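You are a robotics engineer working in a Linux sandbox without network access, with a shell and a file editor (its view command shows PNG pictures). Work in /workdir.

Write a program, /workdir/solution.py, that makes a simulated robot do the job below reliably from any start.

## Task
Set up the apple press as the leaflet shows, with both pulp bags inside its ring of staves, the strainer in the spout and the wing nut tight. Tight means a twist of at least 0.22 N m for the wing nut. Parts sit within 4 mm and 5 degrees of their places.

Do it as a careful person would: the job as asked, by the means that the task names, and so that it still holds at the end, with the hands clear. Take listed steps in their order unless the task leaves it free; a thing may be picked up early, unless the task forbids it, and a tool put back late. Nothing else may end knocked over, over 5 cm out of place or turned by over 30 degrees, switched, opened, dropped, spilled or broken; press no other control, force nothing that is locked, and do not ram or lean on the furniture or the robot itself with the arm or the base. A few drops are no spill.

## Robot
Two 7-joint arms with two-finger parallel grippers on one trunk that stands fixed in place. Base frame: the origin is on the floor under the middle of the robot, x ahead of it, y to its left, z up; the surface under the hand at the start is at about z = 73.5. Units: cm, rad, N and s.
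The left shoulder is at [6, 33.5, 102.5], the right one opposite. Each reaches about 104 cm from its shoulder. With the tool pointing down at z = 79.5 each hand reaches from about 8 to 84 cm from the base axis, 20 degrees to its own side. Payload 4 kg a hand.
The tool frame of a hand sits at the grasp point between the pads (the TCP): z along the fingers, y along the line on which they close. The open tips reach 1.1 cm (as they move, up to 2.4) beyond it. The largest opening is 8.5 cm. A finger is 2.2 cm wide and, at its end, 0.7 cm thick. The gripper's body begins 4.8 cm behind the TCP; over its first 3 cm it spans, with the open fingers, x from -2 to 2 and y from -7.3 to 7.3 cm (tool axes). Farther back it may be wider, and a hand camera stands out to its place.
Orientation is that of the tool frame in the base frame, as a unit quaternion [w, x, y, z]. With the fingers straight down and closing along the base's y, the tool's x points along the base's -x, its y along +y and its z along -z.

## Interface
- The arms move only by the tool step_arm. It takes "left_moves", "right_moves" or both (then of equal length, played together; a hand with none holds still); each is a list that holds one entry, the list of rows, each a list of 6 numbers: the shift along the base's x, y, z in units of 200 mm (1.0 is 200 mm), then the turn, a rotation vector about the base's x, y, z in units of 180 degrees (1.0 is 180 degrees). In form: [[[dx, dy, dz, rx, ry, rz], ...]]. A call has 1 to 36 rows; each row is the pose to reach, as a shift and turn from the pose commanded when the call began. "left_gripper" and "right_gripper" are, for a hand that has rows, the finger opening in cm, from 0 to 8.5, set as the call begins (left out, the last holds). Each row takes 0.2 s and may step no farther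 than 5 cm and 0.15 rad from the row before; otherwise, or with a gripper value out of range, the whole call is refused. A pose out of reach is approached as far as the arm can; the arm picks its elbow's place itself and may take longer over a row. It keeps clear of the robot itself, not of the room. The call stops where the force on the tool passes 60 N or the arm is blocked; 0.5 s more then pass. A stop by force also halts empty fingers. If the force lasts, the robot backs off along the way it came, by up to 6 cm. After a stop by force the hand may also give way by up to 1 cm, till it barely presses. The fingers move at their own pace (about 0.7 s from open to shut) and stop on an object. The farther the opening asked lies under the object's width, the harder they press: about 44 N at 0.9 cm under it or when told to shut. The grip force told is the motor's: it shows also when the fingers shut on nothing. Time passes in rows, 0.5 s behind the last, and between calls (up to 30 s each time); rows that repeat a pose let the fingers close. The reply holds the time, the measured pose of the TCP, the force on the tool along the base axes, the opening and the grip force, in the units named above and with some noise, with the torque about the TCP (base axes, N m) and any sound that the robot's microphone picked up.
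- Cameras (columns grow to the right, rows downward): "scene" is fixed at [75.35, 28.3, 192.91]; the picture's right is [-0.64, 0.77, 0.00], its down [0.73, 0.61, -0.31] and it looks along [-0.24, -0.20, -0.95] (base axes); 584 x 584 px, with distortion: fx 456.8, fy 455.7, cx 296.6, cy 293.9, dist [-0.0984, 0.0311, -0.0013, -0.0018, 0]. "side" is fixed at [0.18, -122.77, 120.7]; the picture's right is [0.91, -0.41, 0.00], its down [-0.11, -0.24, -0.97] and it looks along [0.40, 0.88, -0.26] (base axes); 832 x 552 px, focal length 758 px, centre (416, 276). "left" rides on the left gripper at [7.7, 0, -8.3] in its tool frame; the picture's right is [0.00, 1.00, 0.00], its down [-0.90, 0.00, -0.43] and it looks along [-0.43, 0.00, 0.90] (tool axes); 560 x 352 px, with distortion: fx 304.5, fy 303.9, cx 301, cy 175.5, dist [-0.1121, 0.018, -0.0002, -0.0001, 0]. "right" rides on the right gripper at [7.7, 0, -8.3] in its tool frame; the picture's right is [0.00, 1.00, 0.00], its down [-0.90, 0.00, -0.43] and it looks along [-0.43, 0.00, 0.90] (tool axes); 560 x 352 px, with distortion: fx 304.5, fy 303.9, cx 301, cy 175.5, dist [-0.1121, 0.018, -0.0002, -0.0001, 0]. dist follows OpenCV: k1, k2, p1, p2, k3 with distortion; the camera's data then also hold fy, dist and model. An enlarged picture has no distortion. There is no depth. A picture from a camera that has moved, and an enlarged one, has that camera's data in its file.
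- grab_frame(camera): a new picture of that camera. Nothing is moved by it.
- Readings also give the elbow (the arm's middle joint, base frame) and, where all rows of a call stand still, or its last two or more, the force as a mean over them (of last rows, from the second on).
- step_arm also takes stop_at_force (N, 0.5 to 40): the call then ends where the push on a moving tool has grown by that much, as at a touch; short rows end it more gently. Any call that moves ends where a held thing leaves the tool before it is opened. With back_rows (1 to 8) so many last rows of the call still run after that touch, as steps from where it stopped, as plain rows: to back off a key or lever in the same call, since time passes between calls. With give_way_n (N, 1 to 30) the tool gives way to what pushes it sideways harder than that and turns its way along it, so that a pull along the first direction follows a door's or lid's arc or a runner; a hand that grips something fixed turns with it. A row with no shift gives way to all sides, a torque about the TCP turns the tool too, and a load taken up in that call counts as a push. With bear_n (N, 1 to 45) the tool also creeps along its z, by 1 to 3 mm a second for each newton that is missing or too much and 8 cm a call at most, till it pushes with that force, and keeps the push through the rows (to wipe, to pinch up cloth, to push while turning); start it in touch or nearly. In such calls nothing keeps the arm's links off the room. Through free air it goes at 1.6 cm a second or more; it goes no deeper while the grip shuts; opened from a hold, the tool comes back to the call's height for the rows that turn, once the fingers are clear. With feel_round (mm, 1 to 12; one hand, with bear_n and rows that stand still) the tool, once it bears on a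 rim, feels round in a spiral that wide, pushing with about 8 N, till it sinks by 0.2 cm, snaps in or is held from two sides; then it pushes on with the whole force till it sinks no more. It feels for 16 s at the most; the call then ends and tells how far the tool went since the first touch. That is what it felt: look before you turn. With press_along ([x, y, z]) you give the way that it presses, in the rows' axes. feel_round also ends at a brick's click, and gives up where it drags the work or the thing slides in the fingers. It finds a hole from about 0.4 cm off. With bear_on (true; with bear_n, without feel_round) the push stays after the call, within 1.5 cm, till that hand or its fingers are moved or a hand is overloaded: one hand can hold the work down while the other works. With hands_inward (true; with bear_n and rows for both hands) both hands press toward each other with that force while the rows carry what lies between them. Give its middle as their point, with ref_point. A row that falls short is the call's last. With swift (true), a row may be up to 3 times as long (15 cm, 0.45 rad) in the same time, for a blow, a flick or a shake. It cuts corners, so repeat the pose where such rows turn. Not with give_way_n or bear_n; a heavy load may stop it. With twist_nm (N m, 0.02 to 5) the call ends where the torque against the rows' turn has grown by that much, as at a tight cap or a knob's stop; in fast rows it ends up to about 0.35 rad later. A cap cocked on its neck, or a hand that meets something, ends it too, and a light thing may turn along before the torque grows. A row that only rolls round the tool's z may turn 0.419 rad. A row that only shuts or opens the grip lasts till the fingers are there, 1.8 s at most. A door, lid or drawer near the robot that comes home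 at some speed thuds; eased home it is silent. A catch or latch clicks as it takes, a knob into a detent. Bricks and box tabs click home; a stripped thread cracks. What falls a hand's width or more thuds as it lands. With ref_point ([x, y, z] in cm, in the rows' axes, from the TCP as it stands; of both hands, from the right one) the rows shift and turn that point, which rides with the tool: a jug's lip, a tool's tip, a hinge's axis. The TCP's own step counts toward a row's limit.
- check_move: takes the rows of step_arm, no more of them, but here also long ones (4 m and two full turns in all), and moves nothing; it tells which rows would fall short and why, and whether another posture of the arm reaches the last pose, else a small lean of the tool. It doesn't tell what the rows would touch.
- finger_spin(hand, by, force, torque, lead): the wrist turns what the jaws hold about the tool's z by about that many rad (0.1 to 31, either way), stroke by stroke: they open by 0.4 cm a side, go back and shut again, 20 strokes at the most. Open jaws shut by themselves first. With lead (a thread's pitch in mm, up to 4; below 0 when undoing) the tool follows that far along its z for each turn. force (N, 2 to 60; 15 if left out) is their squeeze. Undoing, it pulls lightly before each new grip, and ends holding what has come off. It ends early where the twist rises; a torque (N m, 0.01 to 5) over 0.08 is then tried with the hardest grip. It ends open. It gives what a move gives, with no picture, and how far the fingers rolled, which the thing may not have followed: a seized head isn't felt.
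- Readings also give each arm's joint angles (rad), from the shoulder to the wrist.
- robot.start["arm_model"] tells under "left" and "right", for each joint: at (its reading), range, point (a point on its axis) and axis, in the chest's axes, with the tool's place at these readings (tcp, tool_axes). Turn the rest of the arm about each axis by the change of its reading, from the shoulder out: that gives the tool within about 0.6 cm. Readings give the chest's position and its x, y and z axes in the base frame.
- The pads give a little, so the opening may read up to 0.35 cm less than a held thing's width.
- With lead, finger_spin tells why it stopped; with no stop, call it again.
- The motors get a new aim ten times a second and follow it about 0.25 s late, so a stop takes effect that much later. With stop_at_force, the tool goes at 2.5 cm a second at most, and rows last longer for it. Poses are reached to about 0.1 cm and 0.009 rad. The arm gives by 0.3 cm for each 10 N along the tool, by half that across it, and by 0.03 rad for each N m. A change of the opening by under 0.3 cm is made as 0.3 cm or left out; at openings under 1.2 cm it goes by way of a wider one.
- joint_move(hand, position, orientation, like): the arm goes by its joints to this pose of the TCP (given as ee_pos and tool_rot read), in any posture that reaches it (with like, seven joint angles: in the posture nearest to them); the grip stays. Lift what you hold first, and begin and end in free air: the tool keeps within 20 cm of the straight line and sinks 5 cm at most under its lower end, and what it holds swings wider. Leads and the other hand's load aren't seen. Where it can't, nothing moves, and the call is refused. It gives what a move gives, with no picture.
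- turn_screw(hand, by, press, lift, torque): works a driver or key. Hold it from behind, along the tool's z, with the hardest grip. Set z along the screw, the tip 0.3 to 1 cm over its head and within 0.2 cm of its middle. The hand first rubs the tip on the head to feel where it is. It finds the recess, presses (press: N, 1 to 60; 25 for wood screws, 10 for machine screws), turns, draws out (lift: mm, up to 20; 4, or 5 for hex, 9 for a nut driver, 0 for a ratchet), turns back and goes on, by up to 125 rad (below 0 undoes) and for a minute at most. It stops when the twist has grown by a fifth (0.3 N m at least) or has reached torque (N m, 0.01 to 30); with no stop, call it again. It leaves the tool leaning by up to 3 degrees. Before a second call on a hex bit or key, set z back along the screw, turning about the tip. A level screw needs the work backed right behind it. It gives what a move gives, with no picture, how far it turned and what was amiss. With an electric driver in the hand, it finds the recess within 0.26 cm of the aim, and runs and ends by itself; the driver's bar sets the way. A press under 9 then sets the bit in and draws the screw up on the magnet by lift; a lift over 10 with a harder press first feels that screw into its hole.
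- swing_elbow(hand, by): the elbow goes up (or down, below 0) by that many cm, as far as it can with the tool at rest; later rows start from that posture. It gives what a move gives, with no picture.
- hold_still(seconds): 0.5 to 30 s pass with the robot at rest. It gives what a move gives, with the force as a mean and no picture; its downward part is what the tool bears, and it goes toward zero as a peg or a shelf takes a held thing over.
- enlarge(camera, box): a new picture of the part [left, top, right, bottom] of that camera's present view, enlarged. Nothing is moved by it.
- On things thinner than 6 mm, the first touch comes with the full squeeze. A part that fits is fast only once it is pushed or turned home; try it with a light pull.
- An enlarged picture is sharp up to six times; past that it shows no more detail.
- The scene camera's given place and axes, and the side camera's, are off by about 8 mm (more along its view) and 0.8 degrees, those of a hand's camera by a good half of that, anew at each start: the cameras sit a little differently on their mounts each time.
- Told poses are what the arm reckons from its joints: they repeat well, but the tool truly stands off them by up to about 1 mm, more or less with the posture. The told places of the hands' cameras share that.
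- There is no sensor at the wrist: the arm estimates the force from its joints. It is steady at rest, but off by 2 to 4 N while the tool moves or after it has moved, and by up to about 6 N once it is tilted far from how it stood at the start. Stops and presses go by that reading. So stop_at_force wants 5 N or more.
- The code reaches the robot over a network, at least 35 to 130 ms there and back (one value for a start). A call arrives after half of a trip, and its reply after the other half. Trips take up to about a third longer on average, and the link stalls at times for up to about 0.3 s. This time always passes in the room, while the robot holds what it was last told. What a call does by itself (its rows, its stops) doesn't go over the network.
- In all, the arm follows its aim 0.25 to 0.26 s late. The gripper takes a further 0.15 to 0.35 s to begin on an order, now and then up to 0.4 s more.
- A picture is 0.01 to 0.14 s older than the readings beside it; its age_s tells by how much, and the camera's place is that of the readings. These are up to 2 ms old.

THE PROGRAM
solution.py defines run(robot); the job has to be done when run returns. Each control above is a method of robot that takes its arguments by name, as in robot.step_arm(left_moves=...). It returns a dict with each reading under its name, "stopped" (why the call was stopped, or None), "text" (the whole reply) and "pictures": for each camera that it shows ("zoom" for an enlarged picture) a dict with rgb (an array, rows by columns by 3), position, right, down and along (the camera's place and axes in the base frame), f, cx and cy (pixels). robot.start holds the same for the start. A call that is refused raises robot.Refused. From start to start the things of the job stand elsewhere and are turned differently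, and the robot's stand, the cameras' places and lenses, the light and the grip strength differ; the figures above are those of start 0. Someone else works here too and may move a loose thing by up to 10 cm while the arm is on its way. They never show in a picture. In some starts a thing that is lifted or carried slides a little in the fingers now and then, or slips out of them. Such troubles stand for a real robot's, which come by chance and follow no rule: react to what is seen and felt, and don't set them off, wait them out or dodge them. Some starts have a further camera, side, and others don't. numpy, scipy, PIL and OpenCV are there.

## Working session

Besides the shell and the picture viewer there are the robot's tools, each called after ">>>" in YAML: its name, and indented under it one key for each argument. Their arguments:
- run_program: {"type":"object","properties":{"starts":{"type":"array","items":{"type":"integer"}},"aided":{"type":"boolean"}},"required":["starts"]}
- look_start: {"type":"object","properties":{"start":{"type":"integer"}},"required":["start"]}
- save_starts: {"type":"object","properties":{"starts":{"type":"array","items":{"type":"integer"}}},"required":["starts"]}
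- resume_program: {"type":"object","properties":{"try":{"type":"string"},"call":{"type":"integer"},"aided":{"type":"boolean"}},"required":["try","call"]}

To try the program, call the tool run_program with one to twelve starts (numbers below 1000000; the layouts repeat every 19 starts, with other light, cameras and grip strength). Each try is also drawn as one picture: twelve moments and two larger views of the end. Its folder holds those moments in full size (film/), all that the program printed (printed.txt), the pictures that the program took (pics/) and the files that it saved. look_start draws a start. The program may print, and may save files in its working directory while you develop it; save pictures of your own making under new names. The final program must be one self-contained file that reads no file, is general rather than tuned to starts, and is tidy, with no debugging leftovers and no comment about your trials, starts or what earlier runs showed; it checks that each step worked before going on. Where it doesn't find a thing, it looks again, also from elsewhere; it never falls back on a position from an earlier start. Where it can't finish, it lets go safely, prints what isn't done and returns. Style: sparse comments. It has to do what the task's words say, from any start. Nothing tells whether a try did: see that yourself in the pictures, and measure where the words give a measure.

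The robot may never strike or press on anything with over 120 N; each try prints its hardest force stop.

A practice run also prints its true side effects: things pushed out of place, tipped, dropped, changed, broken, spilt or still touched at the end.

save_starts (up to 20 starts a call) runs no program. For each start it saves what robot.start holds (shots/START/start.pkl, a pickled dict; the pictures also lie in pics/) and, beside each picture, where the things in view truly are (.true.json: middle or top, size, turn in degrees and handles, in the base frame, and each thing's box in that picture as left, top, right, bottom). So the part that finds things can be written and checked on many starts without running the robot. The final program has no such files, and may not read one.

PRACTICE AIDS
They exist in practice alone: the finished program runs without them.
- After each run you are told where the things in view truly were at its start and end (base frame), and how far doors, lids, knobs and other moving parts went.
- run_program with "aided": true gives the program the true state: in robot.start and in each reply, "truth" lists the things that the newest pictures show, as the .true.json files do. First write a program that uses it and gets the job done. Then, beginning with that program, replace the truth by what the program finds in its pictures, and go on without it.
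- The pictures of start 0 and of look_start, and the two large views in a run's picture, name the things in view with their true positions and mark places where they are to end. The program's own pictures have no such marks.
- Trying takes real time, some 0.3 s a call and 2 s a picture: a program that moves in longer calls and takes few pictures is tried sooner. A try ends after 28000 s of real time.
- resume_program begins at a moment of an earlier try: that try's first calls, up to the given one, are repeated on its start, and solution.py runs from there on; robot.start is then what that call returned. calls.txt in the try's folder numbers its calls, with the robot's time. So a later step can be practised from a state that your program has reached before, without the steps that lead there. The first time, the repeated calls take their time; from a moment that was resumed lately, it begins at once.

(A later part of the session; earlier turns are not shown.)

```bash
cd /workdir; cat src/60_job.py
```

```text
# ---------------------------------------------------------------- moving a part

NUDGES = [(0, 0), (0, 0), (0.2, 0), (-0.2, 0), (0, 0.15), (0, -0.15)]
SLIDES = lattice(np.arange(-0.45, 1.6, 0.15), np.arange(-0.6, 0.61, 0.15), rad(np.arange(-20, 21)), [0], [0])
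SKEWS = lattice(np.arange(-0.3, 0.31, 0.15), np.arange(-0.4, 0.41, 0.1), rad(np.arange(-7.5, 8, 1.5)), rad(np.arange(-12, 13, 2)), [0])
HEADINGS = rad(np.arange(0, 360, 30))
PUSH_LEANS = np.vstack([(0, 0), disc(rad(20), 8), disc(rad(40), 8)])
SWIVEL = {BAG: (4, 0), STRAINER: (6, 0), NUT: (3, 3)}

UPRIGHT, QUARTER_TURNS = np.eye(3), [rot_v((x, y, 0)) for x, y in disc(PI / 2, 4)]

# How a part may be left on the table for a new grasp, if it cannot be stood up.
RESTS = {STAVE: [LYING, LYING @ rot_z(PI / 2)], STRAINER: [LYING], NUT: [LYING], BAG: [rot_y(-PI / 2), rot_y(PI / 2)]}


class Mover(Scene):
    def __init__(self, robot):
        super().__init__(robot)
        self.plan, self.failed, self.retries = None, collections.Counter(), collections.Counter()

    def carry(self, plan):
        self.failed[plan.arm, id(plan.grasp)] += 1
        self.take(plan)
        if plan.onward:
            self.travel(plan.arm, plan.goal.T @ inv(plan.thing.local))
            self.check_hold(plan.arm, plan.thing.surround(0), True)
            self.carry(plan.onward)
        else:
            self.set_down(plan.arm, plan.grasp, plan.goal, abs(plan.goal.T[2, 2] - plan.start.T[2, 2]) > 0.02)
            self.failed.clear()

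    def take(self, plan):
        """Grips a part where it lies, or in the other hand, and lifts it clear."""
        arm, thing, grasp, site = plan[1:5]
        giver = self.partner(arm) if site.place is ALOFT else None
        thing.move(min(thing.shape.likes(thing.T), key=lambda T: norm(difference(T, site.T)[1])))
        self.travel(arm, shifted(thing.T @ grasp.tool, HOVER * site.way), grasp.before, not giver)
        if not self.confirm(thing, arm.view(thing.surround(0))):
            raise Astray(thing, "has been moved")
        tool = thing.T @ grasp.tool
        arm.move(shifted(tool, (HOVER - 1) * site.way), tool, stop_at_force=9)
        if not arm.stopped:
            arm.settle(tool, 0.08)
            arm.jaws(max(0, grasp.width - 1.5))
        if abs(arm.gap - grasp.width) > min(0.35, 0.6 * grasp.width):
            arm.jaws(grasp.before)
            arm.move(shifted(tool, HOVER * site.way))
            raise Astray(thing, "was missed")
        centred = pos(inv(arm.T) @ tool) * [1, 0, 1]
        thing.put(arm.T @ shifted(inv(grasp.tool), centred), arm)
        arm.held, arm.held_gap = thing, arm.gap
        given, self.plan = self.plan, plan
        if giver:
            giver.held = None
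            giver.loosen(given.grasp.after)
            giver.move(giver.aim @ flat(z=-12))
        arm.move(*[shifted(arm.aim, site.pull + h * UP) for h in (0.5, HOVER)], step=1.2)
        if not giver:
            self.draw_in(arm)

    def draw_in(self, arm):
        """Brings a part that was lifted near the table's edge further over the table before it goes higher."""
        def safety(shift):
            return min(self.inland(arm.held.middle + shift), 10) - 0.15 * norm(shift[:2]) - 0.3 * shift[2]

        shifts = [np.r_[xy, z] for length in (5, 10) for xy in disc(length, 12) for z in (3, 6, 10)]
        for shift in sorted((shift for shift in shifts if safety(shift) > safety(0 * UP)), key=safety, reverse=True):
            goal = shifted(arm.aim, shift)
            if all(arm.solve(T)[1] < 1.5 and self.room(arm, arm.gap, T, 2) >= 2 for T in between([arm.aim, goal, raised(goal, 8)], 2, 1)):
                arm.move(goal)
                return

    def check_hold(self, arm, points, shaken):
        """Sights the held part from two heights, so that no edge behind it misleads; returns the lower picture."""
        low = arm.aim
        arm.move(raised(low, 3))
        upper = arm.view(arm.held.surround(1))
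        arm.move(low)
        view = arm.view(points)
        upper.tool = view.tool
        upper.correct(arm.cam_error)
        self.refit_held(arm, [upper, view], shaken)
        return view

    def refit_held(self, arm, views, shaken):
        """Takes note of how the held part has slid down, slid across, pitched or swivelled between the pads."""
        thing, shape, others, closing = arm.held, arm.held.shape, self.others(arm.held), arm.T[:3, 1]
        pads, down = apply(arm.T, [0, 0, reach(arm.gap) - 0.8]), unit(closing[2] * closing - UP + 0.05 * arm.T[:3, 2])
        across, ways = np.cross(down, closing), np.zeros((5, 6))
        ways[:2, :3], ways[2:, 3:] = (down, across), (closing, down, across)
        loose = np.r_[0.4, 0.3, rad([10, *SWIVEL.get(shape, (0, 0))]) + 1e-4]
        firm = loose if shaken or shape in (BAG, STRAINER) else loose * [1, 0.2, 0.07, 0.5, 0.5]

        def likeliest(moves):
            return moves[best_of(views, shape, thing.T, [twisted(thing.T, x @ ways, pads) for x in moves], others, 0.15)] / loose

        tries = [(firm, likeliest(SKEWS) if shape is STRAINER else 0), (loose, likeliest(SLIDES))]
        tries += [(loose, [0, 0, 0, s, 0]) for s in (-1.2, 1.2) if shape is BAG]
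        fits = [fit(views, shape, thing.T, others, SPANS[2:], sizes[:, None] * ways, pads, start) for sizes, start in tries]
        support = np.array([evidence(views, shape, T, others) for T in fits])
        support[0] += 0.1
        if support.max() > SURE + 0.1:
            thing.move(fits[support.argmax()])

    def offset_of(self, site, view):
        """How far from its reckoned place the picture shows a site, or None if it does not show it."""
        landmark, holder = site.place.landmark, site.holder
        if not landmark:
            return np.zeros(3)
        others = self.others(holder)
        seen = fit([view], landmark, holder.T, others, SPANS[1:], ON_TABLE * [1, 1, 1, 1, 1, 0.01], pos(site.T))
        return pos(seen @ inv(holder.T) @ site.T) - pos(site.T) if view.support(landmark, seen, others) > SURE else None

    def lower(self, arm, site, shaken, nudge):
        """Sights the held part over a site and lowers it by feel; returns how far it stays above."""
        thing, place, goal = arm.held, site.place, raised(site.T, site.slack)
        view = self.check_hold(arm, np.vstack([thing.surround(0), pos(site.T) + stack((disc(3.5, 8), place.depth))]), shaken)
        offset = self.offset_of(site, view)
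        if offset is None:
            offset, view, holder, others = np.zeros(3), arm.view(), site.holder, self.others(site.holder)
            if holder not in self.lost and len(view.edges(holder.shape, holder.T, others)) > 150 and not self.confirm(holder, view):
                raise Astray(holder, "has been moved")
        tool = shifted(goal @ inv(thing.local), offset + rot_z(yaw_of(arm.T)) @ [*nudge, 0])
        entry = raised(tool, max(place.depth - site.slack, 0) + 0.6)
        arm.move(*[shifted(entry, site.pull + h * UP) for h in (site.rise - place.depth - 0.6, 0)], entry, stop_at_force=9)
        if not arm.stopped:
            arm.settle(entry)
            arm.move(raised(tool, -0.7), step=(place.depth + 1.3) / 28, stop_at_force=place.push)
        return thing.T[2, 3] - goal[2, 3]

    def set_down(self, arm, grasp, site, shaken, anyhow=False):
        """Brings the held part into a site, lets go and looks whether it stays."""
        thing, depth = arm.held, site.place.depth - site.slack
        above = shifted(site.T, site.pull + (site.slack + site.rise) * UP)
        self.travel(arm, above @ inv(thing.local))
        for attempt, nudge in enumerate(NUDGES):
            short = self.lower(arm, site, shaken or attempt > 0, nudge)
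            borne, home = short > -0.55 - site.slack, short < min(0.6, 0.45 * depth) or attempt > 0 and short < depth - 0.9
            if borne and home or attempt > 0 and anyhow:
                break
            arm.move(raised(arm.aim, site.rise - short), step=1.2)
        else:
            raise Astray(site.holder or self.pan, "does not take the %s" % thing.shape.name)
        arm.let_go().put(site.T, site.holder, site.holder and site.place)
        arm.loosen(grasp.after)
        arm.move(shifted(arm.aim, HOVER * site.way), step=1.2)
        view = arm.view(thing.surround(2))
        if not (self.confirm(thing, view, need=0.6) or self.inspect(thing)):
            raise Astray(thing, "did not stay in its place")
        offset = self.offset_of(site, view)
        miss = misfit(thing.T if offset is None else shifted(thing.T, -offset), site) if site.holder else 0
        if thing.shape is BAG and miss > 0.8:
            self.retries[thing] += 1
            if self.retries[thing] < 3 + 3 * (miss > 1) and self.plan_for(thing, goals_of(BAG, [site], self.others(thing))):
                thing.put(thing.T)
        elif miss > 1:
            raise Astray(thing, "does not sit right")

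    def put_back(self):
        """Sets the held part down where it came from, or on a free spot if it came from the other hand."""
        arm, thing, grasp, site = self.plan[1:5]
        if site.place is ALOFT:
            site = best_site(arm, grasp, grasp.after, self.rests(thing, [UPRIGHT]), self.others(thing), np.inf)[1]
        if not site:
            raise Hopeless("there is no room to set the %s down" % thing.shape.name)
        self.set_down(arm, grasp, site._replace(rise=shaft(thing.shape, shifted(site.T, site.pull), self.others(thing))), True, True)

    def holds(self, shape, arms):
        return [(arm, grasp, grasp.cost + 0.3 * (arm in self.parked) + 1.5 * self.failed[arm, id(grasp)])
                for grasp in GRASPS[shape] for arm in arms]

    def plan_for(self, thing, goals, T=None):
        """The best plan for a part as it lies, or as it would at T."""
        starts = starts_of(thing if T is None else Thing(thing.shape, T), self.pan)
        return plan_move(self.holds(thing.shape, self.arms), thing, starts, goals, self.others(thing))

    def rests(self, thing, turns):
        """Sites on free spots of the table for a part turned in one of these ways."""
        poses = [flat(*spot, yaw) @ pose(R=R) for spot in self.free_spots(thing) for yaw in HEADINGS for R in turns]
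        return goals_of(thing.shape, [Site(raised(T, -thing.shape.foot(T))) for T in poses], self.others(thing))

    def relay(self, thing, goals, turn=UPRIGHT):
        """The best plan by which one hand holds a part in the air, turned so, and the other takes it on to a goal."""
        shape, others, starts, plans = thing.shape, self.others(thing), starts_of(thing, self.pan), []
        spots = [(xy, z, abs(xy[1]) / 30 + z / 15 + 2 * (norm(xy - pos(self.pan.T)[:2]) < 16))
                 for xy in grid((49, 0), 16, 8) if self.inland(xy) > 2 for z in (15, 26)]
        stops = [Site(flat(*xy, TABLE + z, yaw) @ pose(R=turn), place=ALOFT, cost=cost) for xy, z, cost in spots for yaw in HEADINGS]
        stops = goals_of(shape, [stop for stop in stops if clearance(shape, stop.T, others, 6) >= 6], others)
        for arm, grasp, cost in self.holds(shape, self.arms):
            from_own_side = [stop for stop in stops if stop.T[1, :3] @ grasp.tool[:3, 2] * arm.sign < -0.6]
            plans.append(plan_move([(arm, grasp, cost)], thing, starts, from_own_side, others))
        best = None
        for plan in sorted(filter(None, plans), key=lambda plan: plan.cost):
            if not best or plan.cost + 2 < best.cost:
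                hand = Thing(hand_shape(plan.grasp.after + 1), plan.goal.T @ plan.grasp.tool)
                aloft = [Site(T, place=ALOFT) for T in shape.likes(plan.goal.T)]
                onward = plan_move(self.holds(shape, [self.partner(plan.arm)]), thing, aloft, goals, others + [hand])
                if onward and (not best or plan.cost + onward.cost < best.cost):
                    best = plan._replace(cost=plan.cost + onward.cost, onward=onward)
        return best

    def stopover(self, thing, stops, goals):
        """The best plan that brings a part to a stop from which it can be taken on to a goal."""
        for _ in range(12):
            plan = self.plan_for(thing, stops)
            if not plan or self.plan_for(thing, goals, plan.goal.T):
                return plan
            stops = [stop for stop in stops if not any(np.allclose(T, stop.T) for T in thing.shape.likes(plan.goal.T))]
        return None

    def detours(self, thing, goals):
        """Plans that bring a part nearer to its goals: stood up elsewhere, handed over, or laid where there is room."""
        shape = thing.shape
        standing = goals_of(shape, self.sites(shape, RACK, TRAY), self.others(thing))
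        if shape not in (STAVE, STRAINER):
            standing += self.rests(thing, [UPRIGHT])
        yield self.stopover(thing, standing, goals) or self.relay(thing, goals)
        if not thing.holder:
            lying = self.rests(thing, RESTS.get(shape, []))
            yield from (self.relay(thing, goals, turn) for turn in QUARTER_TURNS)
            yield self.relay(thing, standing) or self.stopover(thing, lying, goals + standing)
            yield self.plan_for(thing, standing) or self.plan_for(thing, lying)

    def plan_next(self, shape, seats):
        """The best way to bring on a part of this shape: strays first, far seats and far staves before near ones."""
        parts = sorted((t for t in self.every(shape) if t.holder is not self.pan), key=lambda t: -self.strain(t.middle))
        seats = sorted(seats, key=lambda seat: -self.strain(pos(seat.T)))
        for group in ([t for t in parts if not t.holder], [t for t in parts if t.holder]):
            strays = [t for t in self.inside(None) if t not in group and t is not self.pan]
            free = [seat for seat in seats if group and clearance(shape, seat.T, strays, 0.2) > 0.1]
            goals = goals_of(shape, [seat._replace(cost=min(1.5 * k, 3)) for k, seat in enumerate(free)], self.others(*group[:1]))
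            plans = {}
            for thing in group:
                source = thing.holder or thing
                plans[source] = plans.get(source) or self.plan_for(thing, goals)
            plan = min(filter(None, plans.values()), key=lambda plan: plan.cost, default=None)
            plan = plan or next((plan for thing in group for plan in self.detours(thing, goals) if plan), None)
            if plan:
                return plan
        return None

    def shoves(self, thing):
        """Strokes of shut fingers that push a part over the table toward more room, the most useful first."""
        shape, others, hand, pushes = thing.shape, self.others(thing), hand_shape(0), []

        def room(shift):
            return clearance(shape, shifted(thing.T, shift), others, 9)

        touch = min(room(0 * UP), 0) - 0.15
        level = min(0.25 * (thing.middle[2] - TABLE) + 0.08, 0.6) - 0.06 * min(self.retries[thing], 2)
        for way in np.c_[disc(1, 24), np.zeros(24)]:
            free = itertools.takewhile(lambda s: room(s * way) > touch and self.inland(thing.middle + s * way)
                                       > min(self.inland(thing.middle), 0) - 2, range(1, 11))
            pushes += [(room(s * way + 3 * UP) - room(3 * UP) + 0.15 * s, s, way) for s in free if s in (2, 4, 7, 10)]
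        for _, length, way in sorted((push for push in pushes if push[0] > 0), key=lambda push: -push[0]):
            for lean, yaw, arm in itertools.product(PUSH_LEANS, np.arctan2(way[1], way[0]) + rad([90, -90, 0, 180]), self.arms):
                T = pose(thing.middle, rot_v((*lean, 0)) @ hand_rot(yaw)) @ flat(z=-reach(0))
                T = raised(T, level - hand.foot(T))
                while clearance(hand, T, [thing], 0.5) < 0.5:
                    T = shifted(T, -0.25 * way)
                end = shifted(T, (length + 0.5) * way)
                stroke = [T @ flat(z=-8), T, end, shifted(end, -way), shifted(end, -way) @ flat(z=-8)]
                if (all(arm.solve(P)[1] < 2 for P in stroke) and clearance(hand, stroke[0], [thing], 0.5) >= 0.5
                        and all(clearance(hand, P, others, 0.3) >= 0.3 for P in between(stroke, 1.5, 1))):
                    yield arm, stroke, length * way

    def shove(self, shape):
        """Frees a stray part that no hand can take where it lies; failing that, doubts that it lies there."""
        strays = [thing for thing in self.inside(None) if thing.shape is shape]
        for thing in strays:
            if shape.foot(thing.T) < 0.4:
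                for arm, stroke, shift in self.shoves(thing):
                    self.travel(arm, stroke[0], 0.01)
                    arm.move(*stroke[1:3], stop_at_force=10)
                    arm.move(*[shifted(P, pos(arm.T - stroke[2])) for P in stroke[3:]])
                    thing.move(shifted(thing.T, shift))
                    self.retries[thing] += 1
                    raise Astray(thing, "had to be pushed free")
        if strays and len(self.dead_ends) < MOST_SWEEPS:
            self.dead_ends.append(strays[0].middle)
            raise Astray(strays[0], "cannot be taken where it seems to lie")
        raise Hopeless("there is no way to bring the %s to its place" % shape.name)


# ---------------------------------------------------------------- the job

ORDER = (STRAINER, BAG, STAVE, HOOP, PLATE, BLOCK, WASHER, NUT)
NUT_SEAT, KEY_GAP, TWIST = 18.33, 4.6, 0.45
MOST_STEPS = 80


class Job(Mover):
    def __init__(self, robot):
        super().__init__(robot)
        self.tight, self.done, self.troubles = False, False, (Trouble, robot.Refused)

    def key(self, arm, lean, yaw, height):
        """The hand over the spindle with its open finger tips at a height."""
        tips = pos(self.pan.T) + height * UP
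        T = pose(tips + reach(KEY_GAP) * UP, hand_rot(yaw))
        return turned(T, lean * unit(np.cross(UP, arm.shoulder - tips)), tips + 0.7 * UP)

    def best_key(self):
        """The arm, lean and middle heading at which the wrist turns most freely over the spindle."""
        options = []
        for arm, lean, yaw in itertools.product(self.arms, rad([0, 4, 8, 12]), rad(np.arange(0, 360, 10))):
            q, cost = arm.solve(self.key(arm, lean, yaw, SPINDLE_TOP + 4.5))
            if q is not None:
                options.append((cost + 6 * lean + abs(q[6]) + 0.3 * (arm in self.parked), arm, lean, yaw))
        if not options:
            raise Hopeless("the wing nut is out of reach")
        return min(options, key=lambda o: o[0])[1:]

    def watch_nut(self, nut, arm):
        """The nut's height on the spindle from a picture; its turn is noted too."""
        view, others = arm.view(apply(nut.T, NUT.cloud * [1, 4, 1])), self.others(nut)
        T = flat(*pos(self.pan.T)[:2], nut.T[2, 3], yaw_of(nut.T))
        poses = [T @ flat(z=z, yaw=a) for a in rad(np.arange(-30, 31, 1.5)) for z in (-0.3, -0.1, 0.1)]
        T = fit([view], NUT, poses[best_of([view], NUT, T, poses, others, 0.2)], others, freedom=FREE[[2, 5]])
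        if view.support(NUT, fit([view], NUT, T, others), others) < SURE:
            raise Astray(nut, "has left the spindle")
        nut.move(T)
        return float(np.clip(T[2, 3] - TABLE, NUT_SEAT, SPINDLE_TOP))

    def tighten(self):
        """Runs the wing nut down with a finger behind each wing, half a turn a stroke."""
        nut = self.every(NUT)[0]
        arm, lean, heading = self.best_key()
        end, height = heading - rad(95), SPINDLE_TOP - 0.32
        key = functools.partial(self.key, arm, lean)

        def roll(start, stop, level, step):
            return [key(yaw, level) for yaw in np.linspace(start, stop, int(abs(stop - start) / step) + 2)[1:]]

        def twist_at(yaw):
            arm.play([key(yaw, height + 1.4)] * 4)
            return -arm.torque @ arm.T[:3, 2]

        self.travel(arm, key(heading, height + 4.4), KEY_GAP)
        for _ in range(24):
            height = self.watch_nut(nut, arm)
            start = end + rad(50) + (yaw_of(nut.T) - rad(32) - end - rad(50)) % PI
            arm.move(key(heading, height + 4.4))
            arm.play(roll(heading, start, height + 4.4, 0.35))
            arm.move(key(start, height + 1.4), stop_at_force=8)
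            heading = start
            if not arm.stopped:
                arm.play(roll(start, end, height + 1.4, 0.25) + [key(end, height + 1.4)], twist_nm=0.3)
                heading = end + wrap(-difference(key(end, 0), arm.T)[1] @ arm.T[:3, 2] - 2) + 2
                nut.move(flat(*pos(nut.T), min(heading + rad(55), start + rad(32))))
            tight = False
            if arm.stopped and heading != start:
                arm.move(key(heading + rad(14), height + 1.4))
                free = np.mean([twist_at(heading + rad(a)) for a in (11, 9)])
                for heading in heading + rad(np.arange(6, -30, -1.5)):
                    tight = twist_at(heading) - free > TWIST
                    if tight:
                        break
                nut.move(flat(*pos(nut.T), heading + rad(57)))
            heading += rad(12)
            for _ in range(2):
                arm.move(key(heading, height + 1.4), key(heading, height + 4.4))
                if not arm.stopped:
                    break
            if tight:
                if self.watch_nut(nut, arm) > NUT_SEAT + 0.5:
                    raise Hopeless("the wing nut binds before it is down")
                self.tight = True
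                return
        raise Hopeless("the wing nut does not get tight")

    def review(self):
        """A last look at the parts that could have shifted unseen."""
        for thing in self.every(STRAINER) + self.every(HOOP):
            site = Site(self.pan.T @ thing.place.local, self.pan, thing.place)
            if not (self.inspect(thing) and misfit(thing.T, site) < 1 or self.examine(thing) > SURE and thing.holder):
                raise Astray(thing, "has shifted")
        self.done = True

    def advance(self):
        """Does whatever is needed next."""
        if self.outline is None:
            self.take_stock()
        elif self.left.held or self.right.held:
            self.put_back()
        elif self.lost:
            self.locate(self.lost[0])
            del self.lost[0]
        else:
            shape = next((shape for shape in ORDER if self.sites(shape, PAN)), None)
            plan = shape and self.plan_next(shape, self.sites(shape, PAN))
            if plan:
                self.carry(plan)
            elif shape:
                self.shove(shape)
            elif not self.tight:
                self.tighten()
            else:
                self.review()

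    def work(self):
        for _ in range(MOST_STEPS):
            try:
                self.advance()
            except self.troubles as trouble:
                print("Trouble:", trouble)
                if isinstance(trouble, Astray) and trouble.thing not in self.lost:
                    self.lost.append(trouble.thing)
            if self.done:
                return
        raise Hopeless("too much has gone wrong")

    def withdraw(self):
        """Sets down what is still held, at its source or else right below, and takes the hands clear."""
        with contextlib.suppress(*self.troubles):
            if self.left.held or self.right.held:
                self.put_back()
        for arm in self.arms:
            with contextlib.suppress(*self.troubles):
                if arm.held:
                    arm.move(raised(arm.aim, -arm.held.shape.foot(arm.held.T) - 0.5), stop_at_force=8)
                    arm.let_go()
                    arm.loosen(self.plan.grasp.after)
                    arm.move(raised(arm.aim, HOVER))
        for arm in self.arms:
            with contextlib.suppress(*self.troubles):
                self.park(arm)

    def undone(self):
        seated = [t.place for t in self.others() if t.holder is self.pan]
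        empty = collections.Counter(place.shape.name for place in PLACES[PAN] if not any(place is p for p in seated))
        return ["%d x %s not in place" % (n, name) for name, n in empty.items()] + ["wing nut not tight"] * (not self.tight)


def run(robot):
    job = Job(robot)
    try:
        job.work()
    except (Hopeless, *job.troubles) as failure:
        print("Stopped:", failure)
    job.withdraw()
    print("Not done: " + "; ".join(job.undone()) if job.undone() else "The press is set up and its wing nut is tight.")
```

```bash
cd /workdir; cp -r src src_v7; ./build.sh w/e11.py; cat src/00_head.py src/10_arm.py
```

```text
"""Sets up the apple press: strainer, bags, staves, hoop, plate, block, washer, wing nut."""
import collections
import contextlib
import copy
import functools
import itertools

import cv2
import numpy as np
from scipy.spatial import ConvexHull
from scipy.spatial.transform import Rotation

PI = np.pi
rad = np.radians
inv = np.linalg.inv
UP = np.array([0.0, 0.0, 1.0])
TABLE = 73.5


class Trouble(Exception):
    """A step did not work out; the job may try it again."""


class Hopeless(Exception):
    """The job cannot be finished."""


class Astray(Trouble):
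    """A thing is not where it was taken to be."""

    def __init__(self, thing, how):
        super().__init__("the %s %s" % (thing.shape.name, how))
        self.thing = thing


# ---------------------------------------------------------------- geometry (cm, rad; poses are 4 x 4)

def rot_z(a):
    c, s = np.cos(a), np.sin(a)
    return np.array([[c, -s, 0], [s, c, 0], [0, 0, 1.0]])


def rot_y(a):
    c, s = np.cos(a), np.sin(a)
    return np.array([[c, 0, s], [0, 1.0, 0], [-s, 0, c]])


def rot_v(v):
    return cv2.Rodrigues(np.array(v, float))[0]


def log_r(R):
    return Rotation.from_matrix(R).as_rotvec()


def wrap(a, period=2 * PI):
    return (a + period / 2) % period - period / 2


def norm(v):
    return float(np.linalg.norm(v))


def unit(v):
    return v / norm(v)


def pose(p=(0, 0, 0), R=np.eye(3)):
    T = np.eye(4)
    T[:3, :3], T[:3, 3] = R, p
    return T


def flat(x=0.0, y=0.0, z=0.0, yaw=0.0):
    return pose((x, y, z), rot_z(yaw))


def pos(T):
    return T[:3, 3]


def yaw_of(T):
    return np.arctan2(T[1, 0], T[0, 0])


def tilt_of(T):
    return np.arccos(np.clip(T[2, 2], -1, 1))


def apply(T, points):
    return np.asarray(points, float) @ T[:3, :3].T + T[:3, 3]


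def shifted(T, shift):
    return pose(pos(T) + shift, T[:3, :3])


def raised(T, height):
    return shifted(T, height * UP)


def turned(T, turn, point):
    """T turned by a rotation vector about a point."""
    R = rot_v(turn)
    return pose(point + R @ (pos(T) - point), R @ T[:3, :3])


def twisted(T, twist, point):
    return shifted(turned(T, twist[3:], point), twist[:3])


def difference(A, B):
    """Shift and rotation vector that lead from A to B."""
    return pos(B) - pos(A), log_r(B[:3, :3] @ A[:3, :3].T)


def blend(A, B, t):
    shift, turn = difference(A, B)
    return pose(pos(A) + t * shift, rot_v(t * turn) @ A[:3, :3])


def between(stations, step, turn_step):
    """Poses in short steps from the first station through the others."""
    poses = []
    for A, B in zip(stations, stations[1:]):
        shift, turn = difference(A, B)
        n = int(max(norm(shift) / step, norm(turn) / turn_step)) + 1
        poses += [blend(A, B, k / n) for k in range(1, n + 1)]
    return poses


def lattice(*axes):
    return np.array(list(itertools.product(*axes)))


def grid(centre, half, step):
    return lattice(*[c + np.arange(-h, h + 1e-6, step) for c, h in zip(centre[:2], np.broadcast_to(half, 2))])


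def hand_rot(yaw, pitch=0.0):
    """Fingers down, camera behind the heading yaw; pitch swings the fingers under the camera."""
    return rot_z(yaw) @ rot_y(pitch) @ np.diag([-1.0, 1.0, -1.0])


# ---------------------------------------------------------------- arms

CAMERA_PITCH = np.arcsin(0.43)
MOUNT = pose((7.7, 0.0, -8.3), rot_y(-CAMERA_PITCH) @ rot_z(PI / 2))
WIDE = 8.5


def reach(gap):
    """How far the finger tips stand beyond the TCP at this opening."""
    return 2.42 - 5.7 * (1 - np.sqrt(1 - ((gap / 2 - 0.6) / 5.7) ** 2))


def floats(values):
    return [float(v) for v in values]


class Arm:
    def __init__(self, robot, side):
        self.robot, self.side = robot, side
        self.sign = 1.0 if side == "left" else -1.0
        self.mirror = np.diag([1.0, self.sign, 1.0])
        model = robot.start["arm_model"][side]
        points = np.array(model["point"])
        self.shoulder = points[1] + robot.start["chest position"]
        self.upper, self.fore = norm(points[3] - points[1]), norm(points[5] - points[3])
        self.hand = norm(points[5] - model["tcp"])
        self.low, self.high = np.array(model["range"]).T
        self.lens = robot.start["pictures"][side]
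        self.cam_error, self.calibrated = np.eye(4), False
        self.held, self.held_gap = None, 0.0
        self.read(robot.start)

    def read(self, reply, aim=None):
        s = self.side
        w, x, y, z = reply[s + "_tool_rot"]
        self.T = pose(reply[s + "_ee_pos"], Rotation.from_quat([x, y, z, w]).as_matrix())
        self.q = np.array(reply[s + "_joint angles"], float)
        self.torque = np.array(reply[s + "_torque"], float)
        self.gap = float(np.clip(reply[s + "_finger_gap"], 0, WIDE))
        self.stopped = reply["stopped"]
        self.aim = aim if aim is not None and not self.stopped and norm(pos(aim) - pos(self.T)) < 0.3 else self.T
        if self.held and self.gap < self.held_gap - min(0.8, 0.6 * self.held_gap):
            raise Astray(self.let_go(), "slipped out of the fingers")

    @property
    def body(self):
        return Thing(hand_shape(round(self.gap, 1)), self.T)

    def let_go(self):
        thing, self.held = self.held, None
        thing.put(thing.T)
        return thing

    def expect(self, T):
        if norm(pos(T) - pos(self.T)) > 1.5:
            raise Trouble("the %s arm was held up" % self.side)

    def forward(self, q):
        R = rot_z(-q[0]) @ rot_y(q[1])
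        p = self.upper * R[:, 2]
        R = R @ rot_z(q[2]) @ rot_y(q[3])
        p = p + self.fore * R[:, 2]
        R = R @ rot_z(q[4]) @ rot_y(q[5]) @ rot_z(q[6] + PI)
        M = self.mirror
        return pose(self.shoulder + M @ (p + self.hand * R[:, 2]), M @ R @ M)

    def solve(self, T):
        """Joint angles with the elbow up and a cost that grows near the limits, or (None, inf)."""
        M, R = self.mirror, T[:3, :3]
        w = M @ (pos(T) - self.hand * R[:, 2] - self.shoulder)
        d, a, b = norm(w), self.upper, self.fore
        if not 26.0 < d < a + b - 0.5:
            return None, np.inf
        u = w / d
        up = unit(UP - u[2] * u)
        aside = np.cross(up, u)
        along = (a * a - b * b + d * d) / (2 * d)
        best = None, np.inf
        for swivel in (0.3, 0.0, 0.6, -0.3, 0.9):
            e = along * u + np.sqrt(a * a - along ** 2) * (np.cos(swivel) * up + np.sin(swivel) * aside)
            q1, q2 = -np.arctan2(e[1], e[0]), np.arccos(e[2] / a)
            F = rot_z(-q1) @ rot_y(q2)
            f = F.T @ (w - e) / b
            q3, q4 = np.arctan2(f[1], f[0]), np.arccos(min(f[2], 1))
            W = (F @ rot_z(q3) @ rot_y(q4)).T @ M @ R @ M
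            q5, q6 = np.arctan2(W[1, 2], W[0, 2]), np.arccos(min(W[2, 2], 1))
            q = np.array([q1, q2, q3, q4, q5, q6, wrap(np.arctan2(W[2, 1], -W[2, 0]) - PI)])
            room = np.minimum(q - self.low, self.high - q)
            if room.min() < 0.1:
                continue
            tight = np.maximum(0, 1 - np.append(room, (q2, q6, 0.8 * (q4 - 0.15))) / 0.45)
            cost = 3 * (tight ** 2).sum() + 0.5 * (swivel - 0.3) ** 2 + 0.3 * max(0, abs(q5) - 1.2) ** 2
            if cost < best[1]:
                best = q, cost
            if cost < 0.05:
                break
        return best

    def arc(self, A, q0, B, q1):
        """The poses that the hand passes when the joints turn evenly."""
        errors = pos(A) - pos(self.forward(q0)), pos(B) - pos(self.forward(q1))
        for t in np.linspace(0, 1, int(abs(q1 - q0).max() / 0.09 + norm(pos(B) - pos(A)) / 5) + 2):
            yield shifted(self.forward(q0 + t * (q1 - q0)), (1 - t) * errors[0] + t * errors[1])

    def swing(self, goal, q):
        """Follows the arc in legs so nearly straight that the robot does not pick another way."""
        poses = list(self.arc(self.T, self.q, goal, q))[:-1] + [goal]
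        joints, points = np.linspace(self.q, q, len(poses)), np.array([pos(T) for T in poses])
        bulge = np.linalg.norm((points - np.linspace(points[0], points[-1], len(poses))) * [1, 1, 2.5], axis=1).max()
        legs = np.array_split(np.arange(1, len(poses)), int(np.sqrt(bulge / 11)) + 1)
        while legs:
            leg = legs.pop(0)
            T = poses[leg[-1]]
            x, y, z, w = Rotation.from_matrix(T[:3, :3]).as_quat()
            try:
                self.read(self.robot.joint_move(hand=self.side, position=floats(pos(T)), orientation=floats((w, x, y, z)),
                                                like=floats(joints[leg[-1]])), T)
            except self.robot.Refused:
                if len(leg) > 4:
                    legs[:0] = np.array_split(leg, 2)
                    continue
                self.move(*[poses[i] for i in leg], step=4)
            self.expect(T)

    def play(self, poses, grip=None, **options):
        """One call through these TCP poses."""
        steps = [difference(self.aim, T) for T in poses]
        options[self.side + "_moves"] = [[floats(np.r_[shift / 20, turn / PI]) for shift, turn in steps]]
        if grip is not None:
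            options[self.side + "_gripper"] = float(np.clip(grip, 0, WIDE))
        self.read(self.robot.step_arm(**options), poses[-1])

    def move(self, *stations, step=2.5, **options):
        """Straight lines through these poses."""
        poses = between([self.aim, *stations], step, 0.1)
        while poses:
            self.play(poses[:35] + poses[:35][-1:], **options)
            poses = [] if self.stopped else poses[35:]

    def settle(self, T, tolerance=0.06):
        for _ in range(3):
            shift, turn = difference(self.T, T)
            if norm(shift * [1, 1, 0.5]) < tolerance and norm(turn) < 0.007:
                return
            self.aim = blend(self.aim, self.T, 0.4)
            self.move(T)

    def jaws(self, opening):
        if abs(opening - self.gap) > 0.2:
            self.play([self.aim] * 2, grip=opening)

    def loosen(self, opening):
        """Opens the jaws this wide, and at any rate wider than the pads give."""
        self.jaws(max(opening, self.gap + 0.4))

    def view(self, points=None):
        """A picture of the hand's camera, enlarged round the given points."""
        if points is None:
            picture = self.robot.grab_frame(camera=self.side)["pictures"][self.side]
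        else:
            size = np.array(self.lens["rgb"].shape[1::-1], float)
            q = apply(inv(self.T @ MOUNT @ self.cam_error), points)
            uv = np.clip(q[:, :2] / np.maximum(q[:, 2:], 1) * self.lens["f"] + [self.lens["cx"], self.lens["cy"]], 0, size)
            half = size / 2 * np.clip(((np.ptp(uv, axis=0) + 8) / size).max(), 0.2, 1)
            middle = np.clip((uv.min(0) + uv.max(0)) / 2, half, size - half)
            picture = self.robot.enlarge(camera=self.side, box=floats(np.r_[middle - half, middle + half]))["pictures"]["zoom"]
        return View(picture, pos(self.T), self.gap, self.cam_error, 0.15 if self.calibrated else 0.6)
```

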